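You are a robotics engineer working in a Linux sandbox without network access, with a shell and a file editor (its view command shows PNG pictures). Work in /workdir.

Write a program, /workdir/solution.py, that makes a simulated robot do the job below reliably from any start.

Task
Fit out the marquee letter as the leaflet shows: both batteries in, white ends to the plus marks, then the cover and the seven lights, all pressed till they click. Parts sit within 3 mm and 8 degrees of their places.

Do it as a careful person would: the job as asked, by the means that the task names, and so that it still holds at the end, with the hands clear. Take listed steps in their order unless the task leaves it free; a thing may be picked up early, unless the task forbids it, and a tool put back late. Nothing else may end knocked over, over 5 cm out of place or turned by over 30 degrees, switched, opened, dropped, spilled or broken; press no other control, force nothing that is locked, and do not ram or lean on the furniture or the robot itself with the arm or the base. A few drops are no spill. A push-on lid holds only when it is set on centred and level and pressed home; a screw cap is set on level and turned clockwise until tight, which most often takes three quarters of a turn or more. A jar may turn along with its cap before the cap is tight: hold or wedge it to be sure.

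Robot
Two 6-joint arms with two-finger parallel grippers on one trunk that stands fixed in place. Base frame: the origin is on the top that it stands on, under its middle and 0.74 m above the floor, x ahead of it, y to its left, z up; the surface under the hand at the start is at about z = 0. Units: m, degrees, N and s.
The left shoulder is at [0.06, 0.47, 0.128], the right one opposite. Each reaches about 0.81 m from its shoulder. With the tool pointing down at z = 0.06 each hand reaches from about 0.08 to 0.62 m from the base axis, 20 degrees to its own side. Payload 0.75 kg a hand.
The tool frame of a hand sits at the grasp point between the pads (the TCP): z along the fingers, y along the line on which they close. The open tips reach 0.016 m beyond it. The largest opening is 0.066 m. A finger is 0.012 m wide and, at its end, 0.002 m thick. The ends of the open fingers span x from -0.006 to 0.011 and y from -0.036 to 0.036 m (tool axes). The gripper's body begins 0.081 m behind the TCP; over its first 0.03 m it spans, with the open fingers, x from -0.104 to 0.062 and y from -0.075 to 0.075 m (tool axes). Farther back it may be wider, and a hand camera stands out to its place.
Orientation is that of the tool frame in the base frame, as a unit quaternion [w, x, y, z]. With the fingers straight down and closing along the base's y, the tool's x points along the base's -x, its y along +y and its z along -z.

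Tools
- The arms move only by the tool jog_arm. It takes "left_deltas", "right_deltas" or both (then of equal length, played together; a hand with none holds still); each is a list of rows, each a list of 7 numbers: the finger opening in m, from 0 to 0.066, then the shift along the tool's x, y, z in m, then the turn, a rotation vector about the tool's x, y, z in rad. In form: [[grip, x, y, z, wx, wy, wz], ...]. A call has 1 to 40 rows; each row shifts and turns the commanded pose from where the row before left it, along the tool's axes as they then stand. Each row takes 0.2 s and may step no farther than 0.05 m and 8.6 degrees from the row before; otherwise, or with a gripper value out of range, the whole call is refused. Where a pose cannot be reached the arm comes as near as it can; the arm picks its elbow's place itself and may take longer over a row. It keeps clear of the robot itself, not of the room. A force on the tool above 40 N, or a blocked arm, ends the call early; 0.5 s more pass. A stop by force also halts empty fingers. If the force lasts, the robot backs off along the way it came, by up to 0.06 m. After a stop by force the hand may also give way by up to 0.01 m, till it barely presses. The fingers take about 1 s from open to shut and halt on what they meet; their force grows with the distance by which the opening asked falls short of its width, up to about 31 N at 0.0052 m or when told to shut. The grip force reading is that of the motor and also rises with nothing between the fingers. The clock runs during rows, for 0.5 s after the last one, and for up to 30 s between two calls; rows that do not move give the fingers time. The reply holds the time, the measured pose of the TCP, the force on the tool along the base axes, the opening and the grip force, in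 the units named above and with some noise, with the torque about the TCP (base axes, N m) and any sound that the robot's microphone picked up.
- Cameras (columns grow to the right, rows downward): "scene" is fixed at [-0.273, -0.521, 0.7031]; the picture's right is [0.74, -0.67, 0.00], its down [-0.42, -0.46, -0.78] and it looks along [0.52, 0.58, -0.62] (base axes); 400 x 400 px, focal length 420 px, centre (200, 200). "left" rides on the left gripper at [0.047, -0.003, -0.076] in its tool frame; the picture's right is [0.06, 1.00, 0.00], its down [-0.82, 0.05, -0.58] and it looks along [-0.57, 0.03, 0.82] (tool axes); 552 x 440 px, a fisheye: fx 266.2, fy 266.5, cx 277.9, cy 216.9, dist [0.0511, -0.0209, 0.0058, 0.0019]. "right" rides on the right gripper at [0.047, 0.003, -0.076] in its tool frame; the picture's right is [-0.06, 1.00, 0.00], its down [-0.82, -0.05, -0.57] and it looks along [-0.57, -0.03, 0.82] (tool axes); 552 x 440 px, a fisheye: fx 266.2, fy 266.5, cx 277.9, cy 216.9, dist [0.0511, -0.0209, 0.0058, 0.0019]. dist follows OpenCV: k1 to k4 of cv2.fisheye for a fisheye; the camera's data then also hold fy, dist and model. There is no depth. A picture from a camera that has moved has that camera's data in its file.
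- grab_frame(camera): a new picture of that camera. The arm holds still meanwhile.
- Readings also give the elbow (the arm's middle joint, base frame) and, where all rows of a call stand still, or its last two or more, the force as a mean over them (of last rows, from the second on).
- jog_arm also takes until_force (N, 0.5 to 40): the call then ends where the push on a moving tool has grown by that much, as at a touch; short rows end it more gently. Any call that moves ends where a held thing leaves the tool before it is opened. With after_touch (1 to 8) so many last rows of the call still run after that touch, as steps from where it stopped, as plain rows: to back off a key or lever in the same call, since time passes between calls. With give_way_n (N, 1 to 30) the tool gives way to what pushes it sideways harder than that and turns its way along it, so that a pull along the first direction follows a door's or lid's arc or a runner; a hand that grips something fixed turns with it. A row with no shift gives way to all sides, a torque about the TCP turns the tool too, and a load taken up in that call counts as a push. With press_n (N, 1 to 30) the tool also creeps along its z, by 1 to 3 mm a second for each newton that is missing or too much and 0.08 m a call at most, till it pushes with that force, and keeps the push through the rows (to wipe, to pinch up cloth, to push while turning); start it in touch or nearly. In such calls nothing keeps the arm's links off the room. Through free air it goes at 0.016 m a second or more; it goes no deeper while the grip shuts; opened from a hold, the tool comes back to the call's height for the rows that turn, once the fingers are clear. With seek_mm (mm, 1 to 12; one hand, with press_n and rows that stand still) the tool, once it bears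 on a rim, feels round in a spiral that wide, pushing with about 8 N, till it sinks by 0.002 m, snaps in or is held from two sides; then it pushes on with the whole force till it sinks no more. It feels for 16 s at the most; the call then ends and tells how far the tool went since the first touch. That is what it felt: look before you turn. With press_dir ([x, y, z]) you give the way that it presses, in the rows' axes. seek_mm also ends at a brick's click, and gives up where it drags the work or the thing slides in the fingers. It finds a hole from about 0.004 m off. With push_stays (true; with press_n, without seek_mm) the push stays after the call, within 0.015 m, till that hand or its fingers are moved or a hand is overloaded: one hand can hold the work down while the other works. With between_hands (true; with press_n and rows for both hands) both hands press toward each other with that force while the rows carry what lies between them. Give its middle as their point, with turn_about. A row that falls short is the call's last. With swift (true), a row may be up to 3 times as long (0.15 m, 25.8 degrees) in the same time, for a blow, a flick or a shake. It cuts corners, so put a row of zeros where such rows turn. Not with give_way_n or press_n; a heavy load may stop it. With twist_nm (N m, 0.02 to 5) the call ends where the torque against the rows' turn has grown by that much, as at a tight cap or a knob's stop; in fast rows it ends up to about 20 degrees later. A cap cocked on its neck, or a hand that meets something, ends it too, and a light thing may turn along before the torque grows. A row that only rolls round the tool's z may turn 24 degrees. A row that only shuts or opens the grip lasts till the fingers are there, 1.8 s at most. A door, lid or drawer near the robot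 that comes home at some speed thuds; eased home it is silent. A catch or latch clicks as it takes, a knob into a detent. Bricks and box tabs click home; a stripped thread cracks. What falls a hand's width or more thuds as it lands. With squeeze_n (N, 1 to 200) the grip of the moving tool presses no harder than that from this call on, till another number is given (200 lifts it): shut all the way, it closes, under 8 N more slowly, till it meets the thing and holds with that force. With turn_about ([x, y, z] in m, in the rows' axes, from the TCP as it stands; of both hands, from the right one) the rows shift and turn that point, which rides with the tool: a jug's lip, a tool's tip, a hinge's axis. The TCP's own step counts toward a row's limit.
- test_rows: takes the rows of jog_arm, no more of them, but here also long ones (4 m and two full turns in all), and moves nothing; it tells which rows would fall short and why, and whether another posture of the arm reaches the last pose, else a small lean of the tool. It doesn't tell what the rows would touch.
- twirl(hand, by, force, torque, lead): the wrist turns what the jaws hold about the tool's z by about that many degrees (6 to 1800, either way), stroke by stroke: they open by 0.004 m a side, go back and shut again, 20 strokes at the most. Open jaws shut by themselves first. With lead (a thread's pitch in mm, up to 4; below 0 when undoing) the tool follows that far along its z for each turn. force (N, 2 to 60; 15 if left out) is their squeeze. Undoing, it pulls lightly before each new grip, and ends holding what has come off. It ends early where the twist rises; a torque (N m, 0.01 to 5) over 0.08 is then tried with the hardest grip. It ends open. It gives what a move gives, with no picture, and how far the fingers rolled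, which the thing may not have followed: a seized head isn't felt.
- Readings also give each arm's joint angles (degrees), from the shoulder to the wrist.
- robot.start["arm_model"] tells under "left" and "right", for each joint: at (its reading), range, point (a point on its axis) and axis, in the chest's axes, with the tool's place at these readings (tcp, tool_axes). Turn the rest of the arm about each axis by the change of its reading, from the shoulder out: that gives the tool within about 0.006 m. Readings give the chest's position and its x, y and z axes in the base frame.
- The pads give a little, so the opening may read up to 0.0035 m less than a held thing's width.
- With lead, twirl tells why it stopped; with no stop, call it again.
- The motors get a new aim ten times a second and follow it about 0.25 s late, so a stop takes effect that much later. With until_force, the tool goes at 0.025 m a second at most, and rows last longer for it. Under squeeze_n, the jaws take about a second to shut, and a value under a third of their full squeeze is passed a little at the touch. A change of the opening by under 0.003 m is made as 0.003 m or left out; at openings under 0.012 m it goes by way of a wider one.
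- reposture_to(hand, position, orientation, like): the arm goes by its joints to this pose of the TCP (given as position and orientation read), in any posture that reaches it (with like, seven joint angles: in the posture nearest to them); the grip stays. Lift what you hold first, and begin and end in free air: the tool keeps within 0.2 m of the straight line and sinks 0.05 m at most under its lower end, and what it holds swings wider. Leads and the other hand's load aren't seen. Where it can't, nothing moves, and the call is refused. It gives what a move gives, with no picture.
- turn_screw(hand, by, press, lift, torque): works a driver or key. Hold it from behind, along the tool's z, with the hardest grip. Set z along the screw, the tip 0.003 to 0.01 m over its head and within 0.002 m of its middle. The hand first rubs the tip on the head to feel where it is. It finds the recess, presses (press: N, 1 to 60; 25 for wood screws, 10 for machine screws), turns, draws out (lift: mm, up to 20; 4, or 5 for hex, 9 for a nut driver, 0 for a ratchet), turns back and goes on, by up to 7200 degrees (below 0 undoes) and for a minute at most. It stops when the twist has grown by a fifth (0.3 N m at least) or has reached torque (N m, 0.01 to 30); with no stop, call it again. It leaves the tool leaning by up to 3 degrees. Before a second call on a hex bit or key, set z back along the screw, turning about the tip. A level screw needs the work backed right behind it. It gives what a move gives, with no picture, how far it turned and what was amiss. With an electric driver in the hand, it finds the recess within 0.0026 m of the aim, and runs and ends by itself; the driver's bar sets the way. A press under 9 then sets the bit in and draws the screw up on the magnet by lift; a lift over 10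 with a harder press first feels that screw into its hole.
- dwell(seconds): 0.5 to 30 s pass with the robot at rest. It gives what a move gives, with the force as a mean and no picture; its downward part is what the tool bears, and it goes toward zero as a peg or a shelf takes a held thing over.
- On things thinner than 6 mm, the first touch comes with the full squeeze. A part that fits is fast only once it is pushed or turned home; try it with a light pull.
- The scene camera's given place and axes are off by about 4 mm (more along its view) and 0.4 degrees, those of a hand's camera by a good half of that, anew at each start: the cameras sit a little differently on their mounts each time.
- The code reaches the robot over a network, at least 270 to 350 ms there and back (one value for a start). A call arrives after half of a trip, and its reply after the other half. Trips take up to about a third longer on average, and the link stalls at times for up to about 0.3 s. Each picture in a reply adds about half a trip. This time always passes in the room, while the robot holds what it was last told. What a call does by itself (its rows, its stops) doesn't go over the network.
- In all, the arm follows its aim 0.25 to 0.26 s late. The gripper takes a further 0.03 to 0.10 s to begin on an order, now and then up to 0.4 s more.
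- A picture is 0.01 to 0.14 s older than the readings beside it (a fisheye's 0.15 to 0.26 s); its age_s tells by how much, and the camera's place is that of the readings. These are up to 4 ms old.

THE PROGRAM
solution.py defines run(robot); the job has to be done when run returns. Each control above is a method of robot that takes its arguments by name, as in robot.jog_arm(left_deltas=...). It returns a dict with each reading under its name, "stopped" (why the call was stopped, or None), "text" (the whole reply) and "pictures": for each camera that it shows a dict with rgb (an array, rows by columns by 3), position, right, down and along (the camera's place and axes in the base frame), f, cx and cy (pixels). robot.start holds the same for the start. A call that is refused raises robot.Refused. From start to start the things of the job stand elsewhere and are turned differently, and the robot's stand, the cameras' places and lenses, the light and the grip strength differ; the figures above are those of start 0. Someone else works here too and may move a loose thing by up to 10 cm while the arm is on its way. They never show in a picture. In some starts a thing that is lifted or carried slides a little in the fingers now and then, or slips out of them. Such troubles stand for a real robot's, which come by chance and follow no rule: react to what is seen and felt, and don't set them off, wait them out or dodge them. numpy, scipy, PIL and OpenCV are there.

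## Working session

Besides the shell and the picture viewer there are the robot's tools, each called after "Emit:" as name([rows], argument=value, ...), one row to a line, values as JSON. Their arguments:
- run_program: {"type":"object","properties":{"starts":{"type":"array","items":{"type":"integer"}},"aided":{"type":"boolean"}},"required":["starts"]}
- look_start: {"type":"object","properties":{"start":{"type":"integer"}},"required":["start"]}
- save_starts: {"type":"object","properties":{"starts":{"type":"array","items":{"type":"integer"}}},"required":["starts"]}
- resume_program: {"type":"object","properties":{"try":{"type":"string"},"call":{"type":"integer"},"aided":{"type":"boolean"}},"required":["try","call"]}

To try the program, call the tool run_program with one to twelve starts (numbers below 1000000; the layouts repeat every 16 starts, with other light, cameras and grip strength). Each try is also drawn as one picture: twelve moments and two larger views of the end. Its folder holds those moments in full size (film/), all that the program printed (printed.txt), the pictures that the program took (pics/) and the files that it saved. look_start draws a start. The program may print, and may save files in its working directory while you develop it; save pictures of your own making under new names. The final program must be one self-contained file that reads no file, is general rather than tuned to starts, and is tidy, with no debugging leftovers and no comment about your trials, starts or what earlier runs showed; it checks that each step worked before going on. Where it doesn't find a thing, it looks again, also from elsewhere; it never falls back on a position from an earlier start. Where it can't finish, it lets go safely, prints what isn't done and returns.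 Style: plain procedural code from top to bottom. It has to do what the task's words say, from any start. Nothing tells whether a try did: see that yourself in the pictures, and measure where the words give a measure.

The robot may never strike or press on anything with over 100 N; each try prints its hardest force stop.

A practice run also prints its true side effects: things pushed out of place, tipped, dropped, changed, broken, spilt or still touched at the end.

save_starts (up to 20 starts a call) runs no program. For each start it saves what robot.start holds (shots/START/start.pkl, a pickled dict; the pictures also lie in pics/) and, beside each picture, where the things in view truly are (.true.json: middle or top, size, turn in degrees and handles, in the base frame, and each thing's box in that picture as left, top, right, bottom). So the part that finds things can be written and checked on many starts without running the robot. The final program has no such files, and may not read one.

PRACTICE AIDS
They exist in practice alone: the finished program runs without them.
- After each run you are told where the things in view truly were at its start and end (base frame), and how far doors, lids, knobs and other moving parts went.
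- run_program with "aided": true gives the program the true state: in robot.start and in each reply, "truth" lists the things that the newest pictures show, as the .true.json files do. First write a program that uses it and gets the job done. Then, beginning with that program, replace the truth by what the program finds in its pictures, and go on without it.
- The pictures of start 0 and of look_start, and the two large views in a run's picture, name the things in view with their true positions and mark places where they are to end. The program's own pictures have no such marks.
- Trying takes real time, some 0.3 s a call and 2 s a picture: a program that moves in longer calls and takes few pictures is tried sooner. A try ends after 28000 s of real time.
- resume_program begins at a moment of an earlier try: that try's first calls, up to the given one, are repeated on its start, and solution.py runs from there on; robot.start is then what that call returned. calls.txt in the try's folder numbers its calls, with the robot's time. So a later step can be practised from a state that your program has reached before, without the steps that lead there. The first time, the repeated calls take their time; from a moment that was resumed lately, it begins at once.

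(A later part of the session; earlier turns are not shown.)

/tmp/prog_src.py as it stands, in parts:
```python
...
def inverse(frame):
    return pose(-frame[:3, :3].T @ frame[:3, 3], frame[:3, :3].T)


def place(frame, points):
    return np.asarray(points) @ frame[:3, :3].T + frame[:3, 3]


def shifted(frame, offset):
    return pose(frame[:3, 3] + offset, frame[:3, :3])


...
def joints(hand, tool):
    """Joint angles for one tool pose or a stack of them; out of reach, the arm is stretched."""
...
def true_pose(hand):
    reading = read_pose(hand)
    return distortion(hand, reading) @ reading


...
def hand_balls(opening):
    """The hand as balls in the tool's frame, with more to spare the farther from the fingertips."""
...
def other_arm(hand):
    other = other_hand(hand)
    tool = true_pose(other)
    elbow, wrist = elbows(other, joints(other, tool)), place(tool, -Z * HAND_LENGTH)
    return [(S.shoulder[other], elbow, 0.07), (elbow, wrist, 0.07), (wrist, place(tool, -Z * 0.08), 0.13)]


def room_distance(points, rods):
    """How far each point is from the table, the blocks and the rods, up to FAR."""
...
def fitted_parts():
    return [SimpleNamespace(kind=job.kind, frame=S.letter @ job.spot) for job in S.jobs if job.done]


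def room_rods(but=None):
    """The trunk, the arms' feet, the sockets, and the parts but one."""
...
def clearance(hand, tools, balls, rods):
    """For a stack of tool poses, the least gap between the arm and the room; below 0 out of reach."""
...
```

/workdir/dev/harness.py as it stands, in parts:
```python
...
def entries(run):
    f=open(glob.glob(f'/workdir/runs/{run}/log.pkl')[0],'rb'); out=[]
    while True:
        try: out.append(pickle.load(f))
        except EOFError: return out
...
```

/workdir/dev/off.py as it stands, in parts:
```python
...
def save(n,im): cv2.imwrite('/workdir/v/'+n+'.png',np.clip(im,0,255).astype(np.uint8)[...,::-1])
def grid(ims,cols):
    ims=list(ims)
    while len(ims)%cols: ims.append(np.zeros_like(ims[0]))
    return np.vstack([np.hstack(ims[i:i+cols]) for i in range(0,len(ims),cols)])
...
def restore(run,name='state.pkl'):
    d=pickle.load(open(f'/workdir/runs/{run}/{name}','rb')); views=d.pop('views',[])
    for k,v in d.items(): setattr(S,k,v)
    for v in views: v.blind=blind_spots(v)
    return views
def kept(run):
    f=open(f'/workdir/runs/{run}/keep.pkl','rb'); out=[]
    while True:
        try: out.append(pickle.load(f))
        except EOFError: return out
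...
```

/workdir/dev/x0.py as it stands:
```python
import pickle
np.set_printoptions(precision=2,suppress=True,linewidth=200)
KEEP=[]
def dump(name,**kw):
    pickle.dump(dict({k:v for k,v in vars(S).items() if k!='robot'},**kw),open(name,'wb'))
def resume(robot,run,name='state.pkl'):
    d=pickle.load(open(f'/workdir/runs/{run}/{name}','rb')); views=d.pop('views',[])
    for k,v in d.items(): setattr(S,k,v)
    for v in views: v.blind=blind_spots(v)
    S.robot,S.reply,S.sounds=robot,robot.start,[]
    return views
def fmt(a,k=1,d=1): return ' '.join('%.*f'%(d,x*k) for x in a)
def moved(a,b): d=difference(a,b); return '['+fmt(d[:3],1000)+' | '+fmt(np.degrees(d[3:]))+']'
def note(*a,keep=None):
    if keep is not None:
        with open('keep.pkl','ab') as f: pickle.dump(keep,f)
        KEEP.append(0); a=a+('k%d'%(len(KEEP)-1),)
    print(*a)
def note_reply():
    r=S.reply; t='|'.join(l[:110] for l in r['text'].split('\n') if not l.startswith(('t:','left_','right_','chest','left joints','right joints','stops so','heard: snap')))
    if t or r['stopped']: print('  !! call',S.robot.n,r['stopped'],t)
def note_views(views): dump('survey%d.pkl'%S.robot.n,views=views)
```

```bash
cd /workdir && cat > dev/a.py <<'E'
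from off import *
E_=harness.entries('022_start53')
for i in range(230,243):
    n,kw,r=E_[i]
    if n!='jog_arm': print(i,n); continue
    rows=np.array(kw['right_deltas'])
    print(i,len(rows),np.array(r['right_position'])*1000,r['right_contact_force'],r['right_gripper_width'],r['right_joint angles'], (rows[:,1:4].sum(0)*1000))
print(E_[240][2]['text'][:900])
E_=harness.entries('022_start48')
for i in range(127,146):
    n,kw,r=E_[i]
    if n!='jog_arm': print(i,n); continue
    if 'left_deltas' not in kw: continue
    rows=np.array(kw['left_deltas'])
    print(i,len(rows),np.array(r['left_position'])*1000,r['left_contact_force'],r['left_gripper_width'], rows[0,0],(rows[:,1:4].sum(0)*1000))
restore('022_start53')
K=kept('022_start53'); ims=[]
for i in (20,21):
    v,cam,kind,F=K[i][:4]; ims.append(v.rgb)
K=kept('022_start48')
for i in (8,9):
    v,cam,kind,F=K[i][:4]; ims.append(v.rgb)
save('a',grid(ims,2))
E
python dev/a.py; head -30 runs/022_start48/out.txt | grep survey;  head -30 runs/022_start53/out.txt | grep survey
```

```text
230 5 [ 211.2 -197.9   51.7] [0.6, -0.6, 1.3] 0.0329 [58.5, 23.5, 0.0, 99.7, 3.8, 91.8, 19.3] [-0.24  3.92 30.91]
231 3 [ 206.5 -199.4   43. ] [0.7, -0.2, 1.7] 0.0329 [59.1, 23.8, 0.0, 101.1, 3.8, 90.0, 19.3] [-0.39  2.14 10.05]
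232 3 [ 202.6 -203.9   36.3] [3.5, 4.3, -1.3] 0.0329 [59.3, 23.7, 0.0, 103.0, 3.8, 88.3, 19.5] [ 2.55 -0.39  3.07]
233 3 [ 202.1 -204.9   33.3] [2.5, 3.8, 0.5] 0.0329 [59.3, 23.5, 0.0, 103.8, 3.8, 87.2, 19.5] [-0.6  -0.12  4.8 ]
234 3 [ 200.5 -206.5   31.5] [2.2, 2.4, 2.8] 0.0329 [59.4, 23.2, 0.0, 104.6, 3.9, 86.4, 19.5] [0.56 0.04 5.21]
235 3 [ 199.3 -207.8   30.5] [1.0, 2.3, 16.0] 0.0331 [59.4, 23.0, 0.0, 105.1, 3.9, 85.9, 19.5] [-1.49  0.23  9.89]
236 3 [ 198.5 -207.7   29.8] [0.8, 1.8, 21.6] 0.0333 [59.3, 22.7, 0.0, 105.6, 4.2, 85.3, 19.2] [-1.8  -1.49  3.25]
237 3 [ 198.4 -207.9   29.7] [0.3, 1.5, 26.8] 0.0333 [59.3, 22.7, 0.0, 105.7, 4.2, 85.2, 19.1] [-1.19 -0.62  2.71]
238 3 [ 198.6 -208.9   29.3] [0.6, 1.2, 32.5] 0.0335 [59.3, 22.5, 0.0, 105.9, 4.1, 84.9, 19.1] [-1.31 -0.55  2.5 ]
239 3 [ 198.7 -209.1   29.2] [-0.8, 1.0, 35.5] 0.0335 [59.3, 22.5, 0.0, 106.0, 4.0, 84.9, 19.1] [-1.45  0.26  1.76]
240 3 [ 198.7 -209.1   29.5] [0.2, 1.3, 3.3] 0.0329 [59.4, 22.4, 0.0, 106.0, 3.8, 84.9, 19.2] [-1.42  0.46  1.61]
241 11 [ 321.7 -200.5  196.1] [0.0, 0.6, -2.6] 0.0661 [46.6, 6.9, 0.0, 87.6, -1.5, 90.8, 23.9] [ -49.32  -82.08 -195.34]
242 grab_frame
t: 490.6
left_position: [0.2642, 0.4715, 0.2371]
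left_orientation: [-0.013, -0.034, 0.999, -0.026]
left_contact_force: [0.7, -0.1, -0.1]
left_mean force: [0.64, 0.06, -0.54]
left_wrist_torque: [0.01, -0.02, -0.01]
left_gripper_width: 0.0148
left_grip_force: 0.1
left_joint angles: [-3.2, -28.3, 0.0, 115.3, 2.9, 94.7, 0.8]
left_elbow: [-0.0301, 0.465, 0.42]
right_position: [0.1987, -0.2091, 0.0295]
right_orientation: [-0.241, -0.317, 0.904, -0.157]
right_contact_force: [0.2, 1.3, 3.3]
right_mean force: [-1.18, 0.63, 39.56]
right_wrist_torque: [0.06, -0.27, 0.02]
right_gripper_width: 0.0329
right_grip_force: 0.4
right_joint angles: [59.4, 22.4, 0.0, 106.0, 3.8, 84.9, 19.2]
right_elbow: [0.146, -0.3239, 0.3831]
right joints allow a turn about the tool's z of: [150.0, -190.0]
chest position: [-0.0001, -0.0002, 0.1279]
chest axes: [[1.0, 0.0, 0.0], [0.0, 1.0, 0.0], [0.0, 0.0, 1.0]]
stops so fa
127 grab_frame
128 13 [328.5 205.4  95.9] [3.4, -2.8, 0.3] 0.0239 0.024 [216.44  78.52  19.87]
129 grab_frame
130 5 [328.4 212.5  72. ] [0.8, -0.4, 1.2] 0.0239 0.024 [ 9.78 -3.16 31.15]
131 3 [329.  212.6  60.2] [0.9, -0.9, 1.4] 0.0239 0.024 [ 0.84  1.1  11.18]
132 3 [329.  211.2  51.7] [0.9, -0.6, 2.6] 0.0239 0.024 [-3.77 -0.62  8.41]
133 3 [328.1 211.2  45. ] [0.5, 0.8, 1.9] 0.0239 0.024 [ 1.49 -0.17  6.13]
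134 3 [328.9 212.   44.4] [0.6, -1.8, 1.9] 0.0239 0.024 [3.67 1.64 0.51]
135 3 [329.  212.4  38.3] [-0.2, -0.8, 1.7] 0.0239 0.024 [ 0.91 -0.02  6.57]
136 3 [329.7 211.8  39.2] [0.4, -1.6, -2.4] 0.0239 0.024 [ -2.49   6.31 -11.81]
137 3 [329.2 212.2  40.9] [-0.5, -0.3, -3.8] 0.0239 0.024 [ 0.06 -0.34 -2.07]
138 4 [329.2 212.4  41.4] [-0.7, -0.6, -2.0] 0.0 0.0 [0. 0. 0.]
139 4 [331.  211.1  42.5] [2.2, -2.2, -1.9] 0.024 0.024 [0. 0. 0.]
140 10 [329.  212.9  90.1] [-0.8, -0.8, -3.7] 0.024 0.024 [ -3.82  -2.35 -50.17]
141 19 [269.9 463.5 245.4] [3.7, -0.1, 3.0] 0.024 0.024 [ 254.8    47.96 -165.94]
143 grab_frame
145 grab_frame
survey [('bat', '246 246 19'), ('bat', '222 188 23'), ('cov', '331 215 19'), ('blu', '277 -165 41'), ('gre', '313 -214 22'), ('gre', '333 -292 21'), ('yel', '131 -270 12'), ('yel', '136 -211 12'), ('yel', '347 -125 22'), ('yel', '170 -160 23')]
survey [('bat', '252 193 18'), ('bat', '80 180 8'), ('cov', '370 113 19'), ('blu', '374 -187 22'), ('gre', '270 -338 22'), ('gre', '189 -213 23'), ('yel', '235 -199 41'), ('yel', '138 -243 13'), ('yel', '312 -170 22'), ('yel', '216 -393 12')]
```

View /workdir/v/a.png

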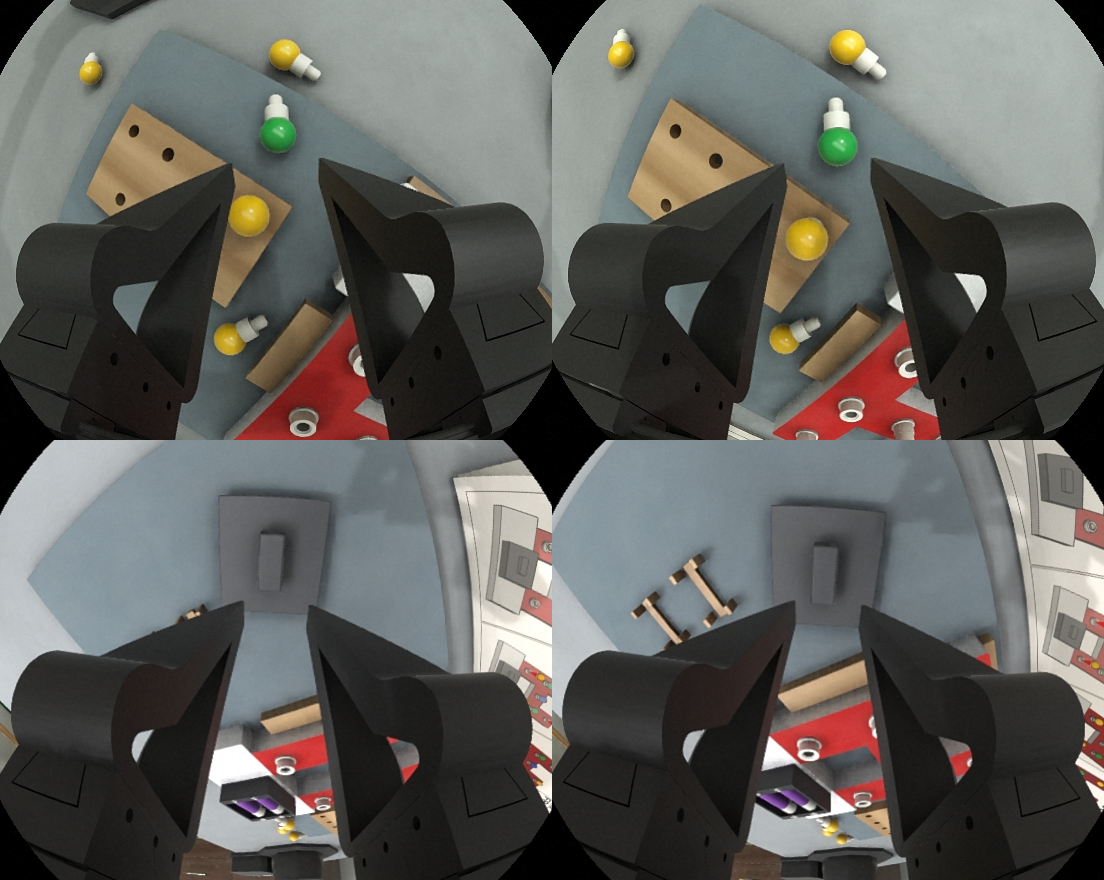

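```bash
cd /workdir && cat > dev/a.py <<'E'
from off import *
import glob
print(glob.glob('/workdir/runs/022_start53/survey*'))
restore('022_start53','survey%d.pkl'%sorted(int(f.split('survey')[1][:-4]) for f in glob.glob('/workdir/runs/022_start53/survey*'))[0])
E_=harness.entries('022_start53')
K=kept('022_start53')
for k in (20,21): print(K[k][3][:3,3]*1000, K[k][3][:3,2])
for i in list(range(232,241))+list(range(272,284)):
    n,kw,r=E_[i]
    if n!='jog_arm': continue
    S.reply=r; T=true_pose('right'); B=hand_balls(r['right_gripper_width']); P=place(T,B[:,:3])
    d=room_distance(P,[])-B[:,3]; j=d.argmin()
    print(i,T[:3,3]*1000,T[:3,2],r['right_contact_force'],'gap %.1f'%(d[j]*1000),B[j]*1000,place(inverse(S.letter),P[j])*1000)
E
python dev/a.py; cat src/50_find.py
```

```text
['/workdir/runs/022_start53/survey269.pkl', '/workdir/runs/022_start53/survey61.pkl']
[ 189.51 -213.11   22.54] [-0.76 -0.6  -0.23]
[ 189.22 -213.09   21.75] [-0.77 -0.6  -0.22]
232 [ 198.31 -203.85   39.18] [-0.42 -0.42 -0.81] [3.5, 4.3, -1.3] gap 10.1 [-45.  60. -98.  22.] [-58.55 -46.96  85.9 ]
233 [ 197.76 -204.85   36.13] [-0.41 -0.41 -0.81] [2.5, 3.8, 0.5] gap 7.9 [-4.06 18.46 15.5   0.53] [-108.81 -146.74   19.42]
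234 [ 196.11 -206.43   34.32] [-0.41 -0.41 -0.81] [2.2, 2.4, 2.8] gap 6.1 [-4.06 18.46 15.5   0.53] [-110.4  -148.23   17.61]
235 [ 194.86 -207.73   33.3 ] [-0.41 -0.41 -0.81] [1.0, 2.3, 16.0] gap 5.0 [-4.06 18.56 15.5   0.53] [-111.69 -149.47   16.56]
236 [ 194.11 -207.54   32.65] [-0.41 -0.4  -0.82] [0.8, 1.8, 21.6] gap 4.5 [-4.06 18.66 15.5   0.53] [-112.48 -148.95   16.06]
237 [ 194.   -207.75   32.55] [-0.41 -0.4  -0.82] [0.3, 1.5, 26.8] gap 4.4 [-4.06 18.66 15.5   0.53] [-112.63 -149.18   15.97]
238 [ 194.17 -208.77   32.1 ] [-0.41 -0.4  -0.82] [0.6, 1.2, 32.5] gap 3.9 [-4.06 18.76 15.5   0.53] [-112.44 -150.1    15.46]
239 [ 194.26 -208.97   32.  ] [-0.41 -0.4  -0.82] [-0.8, 1.0, 35.5] gap 3.8 [-4.06 18.76 15.5   0.53] [-112.35 -150.29   15.36]
240 [ 194.24 -209.01   32.27] [-0.41 -0.4  -0.82] [0.2, 1.3, 3.3] gap 4.1 [-4.06 18.46 15.5   0.53] [-112.16 -150.62   15.59]
273 [ 202.25 -204.2    59.04] [-0.28 -0.24 -0.93] [0.7, 1.2, 2.1] gap 21.4 [ -4.06 -18.46  15.5    0.53] [ -79.62 -172.16   43.57]
274 [ 197.2  -206.46   47.56] [-0.29 -0.25 -0.93] [0.9, 1.4, 1.9] gap 15.1 [ -4.06 -18.46  15.5    0.53] [ -84.75 -174.49   32.09]
275 [ 194.72 -209.62   38.46] [-0.28 -0.25 -0.93] [0.6, 1.3, 1.2] gap 10.6 [-4.06 18.46 15.5   0.53] [-109.91 -148.6    22.18]
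276 [ 193.39 -211.52   35.44] [-0.28 -0.25 -0.93] [1.9, 1.4, 0.5] gap 7.6 [-4.06 18.46 15.5   0.53] [-111.22 -150.5    19.15]
277 [ 192.21 -211.52   32.55] [-0.28 -0.24 -0.93] [1.6, 1.7, 2.0] gap 4.8 [-4.06 18.46 15.5   0.53] [-112.4  -150.45   16.3 ]
278 [ 191.97 -210.41   29.47] [-0.28 -0.24 -0.93] [-0.6, -2.7, 1.7] gap 1.7 [-4.06 18.46 15.5   0.53] [-112.61 -149.24   13.27]
279 [ 192.79 -209.35   30.65] [-0.28 -0.24 -0.93] [0.2, 0.7, -3.3] gap 2.9 [-4.06 18.46 15.5   0.53] [-111.71 -148.12   14.44]
280 [ 193.53 -208.66   31.34] [-0.28 -0.23 -0.93] [1.2, 1.0, -0.8] gap 3.7 [-4.06 11.56 15.5   0.53] [-106.65 -152.74   15.26]
281 [ 193.44 -208.65   81.23] [-0.28 -0.24 -0.93] [0.8, 0.8, -1.9] gap 30.0 [   0.    0. -140.   50.] [ -59.29 -127.23  211.49]
283 [ 323.82 -107.34  114.74] [ 0.28  0.78 -0.56] [2.9, 3.6, -0.7] gap 30.0 [   0.    0. -140.   50.] [  -6.96 -168.38  192.53]


# ---------------------------------------------------------------- finding the parts

def colour_mask(view, kind):
    hsv = cv2.cvtColor(cv2.GaussianBlur(view.rgb.astype(np.float32), (3, 3), 0.7) / 255, cv2.COLOR_RGB2HSV)
    low, high, saturation = {"yellow": (39, 68, 0.52), "green": (110, 152, 0.42), "blue": (212, 236, 0.47),
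                             "battery": (255, 302, 0.32)}[kind]
    mask = (hsv[..., 0] > low) & (hsv[..., 0] < high) & (hsv[..., 1] > saturation) & (hsv[..., 2] > 0.14)
    return cv2.morphologyEx(mask.astype(np.uint8), cv2.MORPH_CLOSE, np.ones((3, 3), np.uint8))


def on_level(eye, sight, height):
    return eye + sight * ((height - eye[..., 2:]) / np.minimum(sight[..., 2:], -0.05))


def in_work_area(points):
    """The table between the robot and the leaflet."""
    inside = (points[..., 0] > -0.03) & (abs(points[..., 1]) < 0.55) & (place(inverse(S.letter), points)[..., 0] < LEAFLET_FOOT + 0.015)
    for foot, radius in ((np.zeros(3), 0.05), (S.shoulder["left"], 0.115), (S.shoulder["right"], 0.115)):
        inside &= norm((points - foot)[..., :2], axis=-1) > radius
    return inside


def blobs(view, kind):
    """Lines of sight to the patches of a part's colour that are about its size."""
    camera = true_camera(view)
    count, labels = cv2.connectedComponents(colour_mask(view, kind))
    found = []
    for label in range(1, count):
        patch = (labels == label).astype(np.uint8)
        if patch.sum() < 25:
            continue
        depth = cv2.distanceTransform(cv2.morphologyEx(patch, cv2.MORPH_CLOSE, np.ones((5, 5), np.uint8)), cv2.DIST_L2, 5)
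        pixels = np.argwhere(patch)[:, ::-1].astype(float)
        while depth.max() > 2:
            row, column = np.unravel_index(depth.argmax(), depth.shape)
            radius = depth[row, column]
            mine = pixels if kind == "battery" else pixels[norm(pixels - (column, row), axis=1) < 1.35 * radius + 1]
            sight = unit(rays(view, camera, mine).mean(0))
            point = on_level(camera[:3, 3], sight, 0.02)
            size = radius / view.focal[0] * norm(point - camera[:3, 3]) / (CELL if kind == "battery" else GLOBE)
            if 0.6 < size < 1.6 and sight[2] < -0.4 and in_work_area(point):
                found.append(SimpleNamespace(view=view, eye=camera[:3, 3], sight=sight))
            if kind == "battery":
                break
            cv2.circle(depth, (int(column), int(row)), int(1.5 * radius), 0, -1)
    return found


def crossing(lines, height, doubt):
    """The point nearest to the lines of sight, and about at the given height."""
    normal, pull = np.outer(Z, Z) / doubt ** 2, Z * height / doubt ** 2
    for line in lines:
        across = (np.eye(3) - np.outer(line.sight, line.sight)) / 0.002 ** 2
        normal, pull = normal + across, pull + across @ line.eye
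    return np.linalg.solve(normal, pull)


def gather(lines):
    """Group lines of sight that meet in one place, the best supported first."""
    groups = []
    while lines:
        eyes, sights = np.array([line.eye for line in lines]), np.array([line.sight for line in lines])
        points = np.concatenate([on_level(eyes, sights, height) for height in (0.02, 0.01, 0.03, 0.042, 0.053, 0.064)])
        misses = norm(np.cross(points[:, None] - eyes, sights), axis=-1)
        best = np.argmax(np.maximum(0, 1 - (misses / 0.008) ** 2).sum(1) - 0.2 * abs(points[:, 2] - 0.02) / 0.04)
        group = [line for line, miss in zip(lines, misses[best]) if miss < 0.008]
        lines = [line for line, miss in zip(lines, misses[best]) if miss >= 0.008]
        groups.append((crossing(group, points[best, 2], 0.01), group))
    return groups


def heading_scores(kind, anchor, directions, shots):
    """How well a part's white end shows in each direction from the middle of its coloured body."""
    stations, flanks = ((0.0125, 0.016, 0.021, 0.025), (0.0095, 0.0095, 0.0065, 0.0065))
    if kind == "battery":
        stations, flanks = (0.021, 0.025, 0.029), (0.0095,) * 3
    scores = np.zeros(len(directions))
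    for view, camera in shots:
        white, eye = channel(view.rgb, "white"), camera[:3, 3]
        spine = anchor + directions[:, None] * np.array(stations)[:, None]
        aside = unit(np.cross(directions, eye - anchor))[:, None] * np.array(flanks)[:, None]
        middle, left, right = (sample(white, project(view, camera, spine + offset)) for offset in (0, aside, -aside))
        gain = np.clip((2 * middle - left - right - abs(left - right) / 2) / (middle + 20), -0.6, 0.6)
        gain *= ~(behind_ball(spine, anchor, GLOBE, eye) | hidden(view, project(view, camera, spine)))
        scores += gain.mean(1)
        if kind == "battery":
            body = anchor + directions[:, None] * np.array([-0.014, -0.007, 0.007, 0.014])[:, None]
            scores += sample(colour_mask(view, kind), project(view, camera, body)).mean(1)
    return scores


def standing_in(point, holes, height):
    """The index of the hole in which a light with its globe at this point stands, if any."""
    local = place(inverse(S.letter), point)
    for index, (x, y) in enumerate(holes):
        if np.hypot(local[0] - x, local[1] - y) < 0.006 and -0.006 < local[2] - height - COLLAR_END < 0.011:
            return index
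    return None


UPRIGHT = np.diag([1.0, -1.0, -1.0])
LOOSELY = np.r_[[0.006] * 3, [0.3] * 3]


def pose_of_rod(kind, anchor, shots):
    """The frame of a light or battery whose coloured body is at the anchor, and how well it fits."""
    if kind != "battery" and (standing_in(anchor, RACK_HOLES, 0.023) is not None
                              or standing_in(anchor, [socket[1:] for socket in SOCKETS], SOCKET_TOP) is not None):
        frame, _ = fit_part(kind, pose(anchor, UPRIGHT), shots, np.r_[[0.006] * 3, [0.001] * 3], only=kind)
        return fit_part(kind, frame, shots, np.r_[[0.006] * 3, [0.001] * 3], (2,), only=kind)
    usual = 0.0 if kind == "battery" else LIGHT_SLOPE
    slopes, headings = (a.ravel() for a in np.meshgrid(usual + rad([0, 15, -15, 30, -30, 48]), rad(np.arange(0, 360, 8))))
    directions = np.c_[np.cos(slopes) * np.cos(headings), np.cos(slopes) * np.sin(headings), np.sin(slopes)]
    scores = heading_scores(kind, anchor, directions, shots) - 0.25 * abs(slopes - usual)
    fits = []
    for _ in range(2):
        direction = directions[scores.argmax()]
        scores[directions @ direction > 0.85] = -9
        guess = pose(anchor + direction * (CELL_HALF - CELL_BAND) / 2 * (kind == "battery"), swing(Z, direction))
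        fits.append(fit_part(kind, guess, shots, LOOSELY, (4, 2.5, 2)))
    return fits[1] if fits[1][1] > fits[0][1] + 0.08 else fits[0]


def best_shots(views, point, count, size=0.012):
    """The views that show the point nearest and without the fingers in the way."""
    shots = [(view, true_camera(view)) for view in views]
    ring = point + size * np.array([X, -X, Y, -Y, 0 * X])
    shots = [(view, camera) for view, camera in shots if hidden(view, project(view, camera, ring)).mean() < 0.3]
    return sorted(shots, key=lambda shot: norm(shot[1][:3, 3] - point) / max(0.1, unit(shot[1][:3, 3] - point)[2]))[:count]


def find_rods(kind, views):
    found = []
    for anchor, group in gather([line for view in views for line in blobs(view, kind)]):
        shots = best_shots([line.view for line in group], anchor, 4)
        if shots and len(group) >= 0.3 * len(best_shots(views, anchor, 6)):
            frame, quality = pose_of_rod(kind, anchor, shots)
            if quality > 0.4 and -0.002 < frame[2, 3] < 0.08:
                found.append(SimpleNamespace(kind=kind, frame=frame, merit=quality * min(len(group), 3)))
    return found


def grey_map(views, cells):
    """From 0 to 1, how much each cell has the cover's colour: that of the table, but darker."""
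    local = place(inverse(S.letter), cells)
    bare = in_work_area(cells) & ((abs(local[..., 1]) > 0.31) | (local[..., 0] < -0.145))
    total, weight = np.zeros(cells.shape), np.full(cells.shape[:2], 0.01)
    for view in views:
        rgb, seen = colours_at(view, cells)
        eye = true_camera(view)[:3, 3]
        if (seen & bare).any():
            near = seen * eye[2] ** 4 / norm(cells - eye, axis=-1) ** 8
            total, weight = total + 140 * rgb / np.median(rgb[seen & bare], 0) * near[..., None], weight + near
    likeness = channel(total / weight[..., None], "dark", np.array([83.0, 82.0, 83.0]))
    return (np.clip((likeness + 23) / 17, 0, 1) * (weight > 1)).astype(np.float32)


def find_cover(views):
    """The grey plate of the cover's size on the table or the board, else on the letter."""
    cell = 0.002
    u, v = (np.indices((61, 61)) - 30) * cell
    for on_letter, height in ((False, BOARD_TOP), (True, SOCKET_TOP)):
        cells = table_cells(cell) + Z * (height + PLATE_TOP)
        over_letter = (abs(place(inverse(S.letter), cells)[..., :2]) < (0.13, 0.09)).all(-1)
        grey, scores = grey_map(views, cells), []
        for yaw in rad(np.arange(0, 180, 6)):
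            beyond = np.maximum(abs(u * np.cos(yaw) + v * np.sin(yaw)) - PLATE[0], abs(v * np.cos(yaw) - u * np.sin(yaw)) - PLATE[1])
            inside, outside = beyond < 0, (beyond > 0.001) & (beyond < 0.012)
            scores.append(cv2.filter2D(grey, -1, (inside / inside.sum() - outside / outside.sum()).astype(np.float32)))
        scores = np.array(scores) * (in_work_area(cells) & (over_letter == on_letter))
        heading, row, column = np.unravel_index(scores.argmax(), scores.shape)
        shots = best_shots(views, cells[row, column], 4, 0.03)
        if scores.max() > 0.5 and shots:
            frame = pose(cells[row, column], turn(Z * rad(6 * heading)))
            frame, _ = fit_part("cover", frame, shots, np.r_[0.006, 0.006, 0.01, 0.1, 0.1, 0.2], (12, 8))
            frame, quality = fit_part("cover", frame, shots, np.r_[[0.004] * 3, 0.05, 0.05, 0.1])
            note('cover?', fmt(frame[:3, 3], 1000, 0), '%.2f %.2f' % (scores.max(), quality))  #dev
            if quality > 0.5 and (frame[2, 3] > FACE_TOP + 0.004 or not on_letter):
                return [SimpleNamespace(kind="cover", frame=frame, merit=quality)]
    return []


def find_parts(kind, views):
    found = sorted(find_cover(views) if kind == "cover" else find_rods(kind, views), key=lambda part: -part.merit)
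    kept = []
    for part in found:
        if all(norm(part.frame[:3, 3] - other.frame[:3, 3]) > 0.012 for other in kept + fitted_parts() if other.kind == kind):
            kept.append(part)
    return kept


def meet_letter(hand):
    """Find the letter with this hand's camera, then see it from many postures to learn the arm's errors."""
    side = side_of(hand)
    for x, y, yaw in ((0.24, 0.08, -30), (0.24, 0.2, -80), (0.2, 0.0, -60), (0.3, 0.1, -120), (0.22, 0.3, -60)):
        travel(hand, pose([x, y * side, 0.25], downward(yaw * side, -12)))
        view = look(hand)
        guess = spot_letter(view)
        if guess is not None and not (S.sightings and guess[:3, 0] @ S.letter[:3, 0] < 0.9):
            S.letter = S.letter if S.sightings else guess
            if sight_letter(view, S.letter @ inverse(guess) @ true_camera(view), (20, 12, 7, 4, 3, 2)):
                break
    else:
        raise Trouble("the %s camera does not find the letter" % hand)
    views = [view]
    tools = viewpoints(hand, place(S.letter, [0, 0, FACE_TOP]), (0.2, 0.27, 0.34), (-25, -5, 20, 40), (-20, 0, 20))
    tools = tools[tools[:, 2, 3] > 0.12]
    postures = joints(hand, tools) * [3, 1.5, 1.5, 1, 1, 0.4]
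    novelty = norm(postures - joints(hand, view.reading) * [3, 1.5, 1.5, 1, 1, 0.4], axis=1)
    while len(views) < 9 and novelty.any():
        best = novelty.argmax()
        novelty = np.minimum(novelty, norm(postures - postures[best], axis=1))
        if route(hand, tools[best]) is not None:
            travel(hand, tools[best])
            view = look(hand)
            sight_letter(view, true_camera(view), (30, 20, 12, 7, 4, 3, 2)[min(len(views) - 1, 2):])
            views.append(view)
    return views


def look_at(hand, targets, distance):
    """A picture of each target from high above it; those that show the letter teach the arm's errors too."""
    views = []
    for target in targets:
        tools = viewpoints(hand, target, (distance,), (-20, -5, 10))
        if len(tools):
            effort = abs(joints(hand, tools) - joints(hand, read_pose(hand))).sum(1) * 0.15 - tools[:, 2, 3] * 30
            tool = next((tool for tool in tools[np.argsort(effort)[:4]] if route(hand, tool)), None)
            if tool is not None:
                travel(hand, tool)
                views.append(look(hand))
                sight_letter(views[-1], true_camera(views[-1]))
    return views


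def survey():
    """Look over the whole table with both hands, each time from somewhat other places, and find the parts."""
    targets = np.array([(0.37, 0.17, 0), (0.33, 0.33, 0), (0.21, 0.33, 0), (0.23, 0.2, 0), (0.1, 0.2, 0)])
    if S.surveys:
        targets = np.vstack([targets, (0.17, 0.04, 0), (0.33, 0.03, 0)]) + turn(Z * 2.4 * S.surveys) @ X * 0.04
    views = []
    for hand in HANDS[::-1]:
        park(other_hand(hand))
        S.opening[hand] = WIDEST
        if hand not in S.calibrated:
            views += meet_letter(hand)
            S.calibrated.append(hand)
        views += look_at(hand, targets * [1, side_of(hand), 1] + Z * BOARD_TOP, (0.28, 0.28, 0.22)[S.surveys % 3])
    S.parts = [part for kind in NAMES if any(job.kind == kind and not job.done for job in S.jobs) for part in find_parts(kind, views)]
    S.surveys, S.surveyed = S.surveys + 1, True
    note('survey', [(part.kind[:3], fmt(part.frame[:3, 3], 1000, 0)) for part in S.parts])  #dev
    note_views(views)  #dev
```

```bash
cd /workdir && cat > dev/a.py <<'E'
from off import *
import glob
restore('022_start53','survey269.pkl')
print([(p.kind,p.frame[:3,3]) for p in S.parts+fitted_parts()])
E_=harness.entries('022_start53')
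for i in list(range(232,241)):
    n,kw,r=E_[i]
    S.reply=r; T=true_pose('right'); B=hand_balls(r['right_gripper_width']); P=place(T,B[:,:3])
    d=room_distance(P,room_rods(S.parts[0]))-B[:,3]; j=d.argmin()
    F=np.array(r['right_mean force']); t=np.array(r['right_wrist_torque'])
    print(i,T[:3,3]*1000,F,t,'r',np.cross(F,t)/(F@F)*1000,'gap %.1f'%(d[j]*1000),B[j]*1000,P[j]*1000)
print(T)
E
python dev/a.py; grep -n "FINGER\b" -A3 src/20_letter.py | head -40; ls runs/022_start53/film
```

```text
[('green', array([ 0.19, -0.21,  0.02])), ('yellow', array([ 0.24, -0.2 ,  0.04])), ('yellow', array([ 0.22, -0.39,  0.01])), ('yellow', array([ 0.31, -0.17,  0.02])), ('yellow', array([ 0.14, -0.24,  0.01])), ('battery', array([ 0.2 , -0.05,  0.05])), ('battery', array([ 0.22, -0.05,  0.05])), ('cover', array([ 0.21, -0.05,  0.06])), ('blue', array([ 0.33, -0.05,  0.06])), ('green', array([0.33, 0.  , 0.06]))]
232 [ 198.45 -203.81   39.11] [ 2.56  3.23 -0.89] [-0.04  0.    0.08] r [14.53 -9.52  7.27] gap 4.4 [ -8.3  -17.25 -20.     2.66] [ 222.87 -205.41   52.05]
233 [ 197.89 -204.82   36.06] [2.84 3.91 0.31] [-0.03  0.    0.04] r [ 6.67 -5.24  5.  ] gap 3.6 [ -9.5  -17.25 -30.     3.26] [ 227.18 -201.87   56.6 ]
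234 [ 196.25 -206.39   34.25] [2.49 3.05 3.88] [-0.03 -0.14  0.  ] r [17.78 -3.81 -8.41] gap 3.5 [ -9.5  -17.25 -30.     3.26] [ 225.47 -203.57   54.88]
235 [ 195.   -207.69   33.23] [ 1.14  2.37 15.5 ] [-0.08 -0.51 -0.06] r [31.41 -4.74 -1.59] gap 4.0 [ -9.5  -17.35 -30.     3.26] [ 224.25 -204.92   53.92]
236 [ 194.25 -207.51   32.58] [ 0.4   2.01 20.95] [-0.04 -0.74 -0.07] r [34.67 -1.83 -0.49] gap 4.0 [ -9.5  -17.45 -30.     3.26] [ 223.61 -205.19   53.25]
237 [ 194.14 -207.71   32.48] [ 1.12  2.91 26.43] [-0.03 -0.86 -0.1 ] r [31.68 -0.96 -1.24] gap 4.0 [ -9.5  -17.45 -30.     3.26] [ 223.51 -205.33   53.13]
238 [ 194.3  -208.73   32.04] [ 0.42  2.57 32.01] [ 0.02 -1.06 -0.09] r [32.67  0.66 -0.48] gap 3.9 [-4.06 18.76 15.5   0.53] [ 179.52 -198.1    15.39]
239 [ 194.4  -208.93   31.93] [-0.8   0.56 35.5 ] [ 0.04 -1.14 -0.12] r [32.04  1.05  0.71] gap 3.8 [-4.06 18.76 15.5   0.53] [ 179.62 -198.3    15.29]
240 [ 194.37 -208.97   32.2 ] [-1.18  0.63 39.56] [ 0.06 -0.27  0.02] r [6.83 1.53 0.18] gap 4.0 [-4.06 18.46 15.5   0.53] [ 179.81 -198.63   15.52]
[[-0.69 -0.6  -0.41  0.19]
 [-0.46  0.8  -0.4  -0.21]
 [ 0.56 -0.09 -0.82  0.03]
 [ 0.    0.    0.    1.  ]]
52:        for near, far in zip(FINGER, FINGER[1:]):
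53-            corners = [(x, side * (view.width / 2 + y), z) for z, low, high, thick in (near, far)
54-                       for x in np.linspace(low, high, 4) for y in np.linspace(0, thick, 4)]
55-            outline = cv2.convexHull(project(view, camera, np.array(corners)).round().astype(np.int32))
--
102:FINGER = [(0.016, -0.0045, 0.0075, 0.002), (-0.03, -0.01, 0.015, 0.021), (-0.055, -0.016, 0.031, 0.05),
103-          (-0.081, -0.016, 0.031, 0.05)]
104-
105-# In the letter's frame: origin on the table under its middle, x from the battery box to the H's top.
00_0s.png
01_43s.png
02_77s.png
03_115s.png
04_172s.png
05_242s.png
06_299s.png
07_412s.png
08_569s.png
09_743s.png
10_826s.png
11_949s.png
```

```bash
cd /workdir && cat > dev/a.py <<'E'
from off import *
restore('022_start52')
hand='right'
T=true_pose(hand); print(T, np.degrees(joints(hand,T)), S.opening)
B=hand_balls(S.opening[hand]); rods=room_rods()+other_arm(hand)
for up in (0,0.01,0.02,0.04,0.08,0.13):
    F=shifted(T,Z*up); P=place(F,B[:,:3]); d=room_distance(P,rods)-B[:,3]; j=d.argmin()
    print(up,clearance(hand,np.array([F]),B,rods),'%.1f'%(d[j]*1000),B[j]*1000,P[j]*1000,np.degrees(joints(hand,F)))
print([(p.kind,p.frame[:3,3]) for p in S.parts])
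E
python dev/a.py; grep -A14 "RELAY" runs/022_start50/out.txt | tail -32 | cut -c1-220; grep survey runs/022_start50/out.txt; grep -B8 -A12 "10.0:15\|8.4:19" runs/022_start50/out.txt | cut -c1-200
```

```text
[[-0.49 -0.87  0.09  0.33]
 [-0.84  0.49  0.21  0.09]
 [-0.23  0.02 -0.97  0.12]
 [ 0.    0.    0.    1.  ]] [64.53 58.7  14.95  0.42 93.    4.38] {'left': np.float64(0.015), 'right': 0.066}
0 [-1.] 30.0 [   0.    0. -140.   50.] [312.85  61.88 259.41] [64.53 58.7  14.95  0.42 93.    4.38]
0.01 [-1.] 30.0 [   0.    0. -140.   50.] [312.85  61.88 269.41] [64.53 59.55 11.44  0.42 95.67  4.4 ]
0.02 [-1.] 30.0 [   0.    0. -140.   50.] [312.85  61.88 279.41] [64.53 58.66 11.44  0.42 96.56  4.41]
0.04 [-1.] 30.0 [   0.    0. -140.   50.] [312.85  61.88 299.41] [64.53 56.92 11.44  0.42 98.3   4.42]
0.08 [-1.] 30.0 [   0.    0. -140.   50.] [312.85  61.88 339.41] [ 64.53  53.57  11.44   0.42 101.65   4.45]
0.13 [-1.] 30.0 [   0.    0. -140.   50.] [312.85  61.88 389.41] [ 64.53  49.62  11.44   0.43 105.6    4.48]
[('yellow', array([ 0.16, -0.27,  0.01])), ('yellow', array([ 0.35, -0.08,  0.02])), ('yellow', array([ 0.18, -0.07,  0.02])), ('yellow', array([0.33, 0.1 , 0.07]))]
===== green right cost 0.4 RELAY call 307
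refit 0.95 [0.4 -0.6 -0.7 | 0.1 -0.1 -1.1] k22
approach 8 0.7 0.5 0.3 a0.2
grip 18.9
in hand 0.92 [0.8 0.2 1.9 | -0.1 0.1 0.5] k23
rest 360 1.1388422705790702
approach 14 1.1 0.1 0.4 a0.3
refit 1.00 [-3.2 -0.8 -1.0 | -0.1 -0.1 1.3] k24
===== green right cost 1.4 direct call 339
refit 0.94 [0.1 -0.5 -0.1 | -0.1 -0.1 0.0] k25
approach 9 0.1 0.5 -0.0 a0.3
grip 19.1
in hand 0.79 [1.4 0.1 0.9 | -0.4 -0.1 0.3] k26
in hand 0.56 [0.5 0.1 -1.6 | -0.2 0.3 0.1] k27
local [0.1 0.7 0.0 | 0.0 0.0 0.1]
--
===== yellow right cost 2.9 RELAY call 475
refit 0.93 [0.1 -0.2 -0.2 | 0.1 0.0 0.2] k39
approach 7 0.3 0.1 -1.4 a0.5
grip 19.2
in hand 0.60 [0.5 0.1 0.6 | -0.3 -0.2 -1.0] k40
SLID 0.79 [0.1 0.1 1.2 | -0.3 -3.7 -1.7]
rest 360 1.6406155133860907
approach 7 0.2 0.5 0.4 a0.5
refit 0.93 [-1.3 -1.7 -0.6 | 0.1 0.1 1.5] k41
===== yellow right cost 1.7 direct call 498
refit 0.96 [-0.1 -0.3 -0.2 | 0.1 0.1 -0.1] k42
approach 6 0.4 -0.7 -0.5 a0.3
grip 19.1
in hand 0.95 [1.4 0.2 -0.2 | -0.2 -0.0 0.2] k43
in hand 0.84 [0.1 0.1 -0.4 | 0.3 -0.0 -0.3] k44
survey [('bat', '342 84 19'), ('bat', '194 186 9'), ('cov', '417 105 19'), ('blu', '377 -209 22'), ('gre', '229 -236 22'), ('gre', '197 -182 11'), ('yel', '332 -254 41'), ('yel', '257 -263 22'), ('yel', '184 -307 12'), ('yel', '239 -156 23')]
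survey [('yel', '240 -188 23')]
refit 0.96 [0.0 -0.3 -0.5 | -0.2 0.1 -0.1] k16
approach 10 0.3 -0.1 -1.1 a0.2
grip 19.1
in hand 0.85 [1.0 0.3 0.8 | 0.2 -0.1 -0.4] k17
in hand 0.97 [-0.1 0.0 -0.3 | -0.2 -0.1 0.3] k18
local [0.2 2.1 -2.1 | 0.6 -0.9 -1.1]
put 43 29 97 80 38 -108 z 0.00 0.83 -0.56
approach 6 -0.1 -0.8 0.1 a0.3
push 10.3:3 10.2:4 10.0:6 10.2:8 10.1:9 10.2:10 10.2:11 10.2:13 10.2:14 10.0:15 10.0:15 side 1.6 0.4 []
in hand 0.23 [-0.2 0.1 -0.0 | -0.0 -0.0 0.0] k19
in hand 1.00 [0.1 -0.1 -0.4 | -0.1 0.0 0.2] k20
local [-0.4 1.1 -1.0 | 0.3 -0.5 -0.5]
put 43 29 98 80 38 -108 z 0.01 0.83 -0.56
approach 7 -0.1 -0.4 -1.1 a0.3
push 9.5:4 8.4:5 5.8:5 5.3:8 4.9:8 4.8:9 4.3:11 3.8:12 3.8:12 0.2:11 side 0.8 0.6 ['snap']
seated 0.34 1.1 1.0 0 k21
===== press right call 271
local [-0.4 0.0 -0.0 | -0.0 0.0 0.2]
approach 8 0.3 -0.3 0.7 a0.3
push 5.5:2 0.5:3 0.3:10 0.3:8 0.3:9 0.2:8 0.1:9 -0.2:8 -0.3:12 -0.4:14 -0.4:14 -0.7:15 -0.8:18 -0.8:17 -0.9:18 -1.0:23 -1.0:21 -1.1:26 -1.1:26 -1.1:26 -1.2:26 -1.2:32 -1.3:30 -1.3:30 side 0.3 -1.4 []
===== green right cost 0.4 RELAY call 307
--
refit 0.94 [0.1 -0.5 -0.1 | -0.1 -0.1 0.0] k25
approach 9 0.1 0.5 -0.0 a0.3
grip 19.1
in hand 0.79 [1.4 0.1 0.9 | -0.4 -0.1 0.3] k26
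in hand 0.56 [0.5 0.1 -1.6 | -0.2 0.3 0.1] k27
local [0.1 0.7 0.0 | 0.0 0.0 0.1]
put 40 15 108 40 34 -69 z 0.12 0.57 -0.82
approach 6 0.1 0.3 -0.6 a0.3
push 8.8:5 8.8:9 8.8:9 8.6:12 8.6:12 8.5:12 8.5:15 8.5:18 8.4:19 side 0.1 0.9 []
in hand 0.79 [0.2 -0.0 -0.2 | 0.2 -0.9 -0.1] k28
in hand 0.79 [0.3 0.2 0.1 | 0.5 -0.0 -0.3] k29
local [-0.3 0.2 0.2 | -0.0 0.2 -0.1]
put 57 15 108 -37 35 64 z 0.53 0.19 -0.83
approach 8 0.1 0.0 -1.7 a0.4
push 7.4:4 7.0:8 5.9:7 4.4:9 3.6:12 3.5:10 0.1:7 side 0.4 -0.1 ['snap']
seated 0.69 1.1 0.7 1 k30
===== yellow right cost 0.4 direct call 394
refit 0.72 [0.0 -0.0 -0.4 | 0.0 0.2 -0.0] k31
approach 9 -0.0 -0.1 0.4 a0.3
grip 19.1
in hand 0.87 [1.2 0.1 0.1 | 0.2 0.1 -0.1] k32
```

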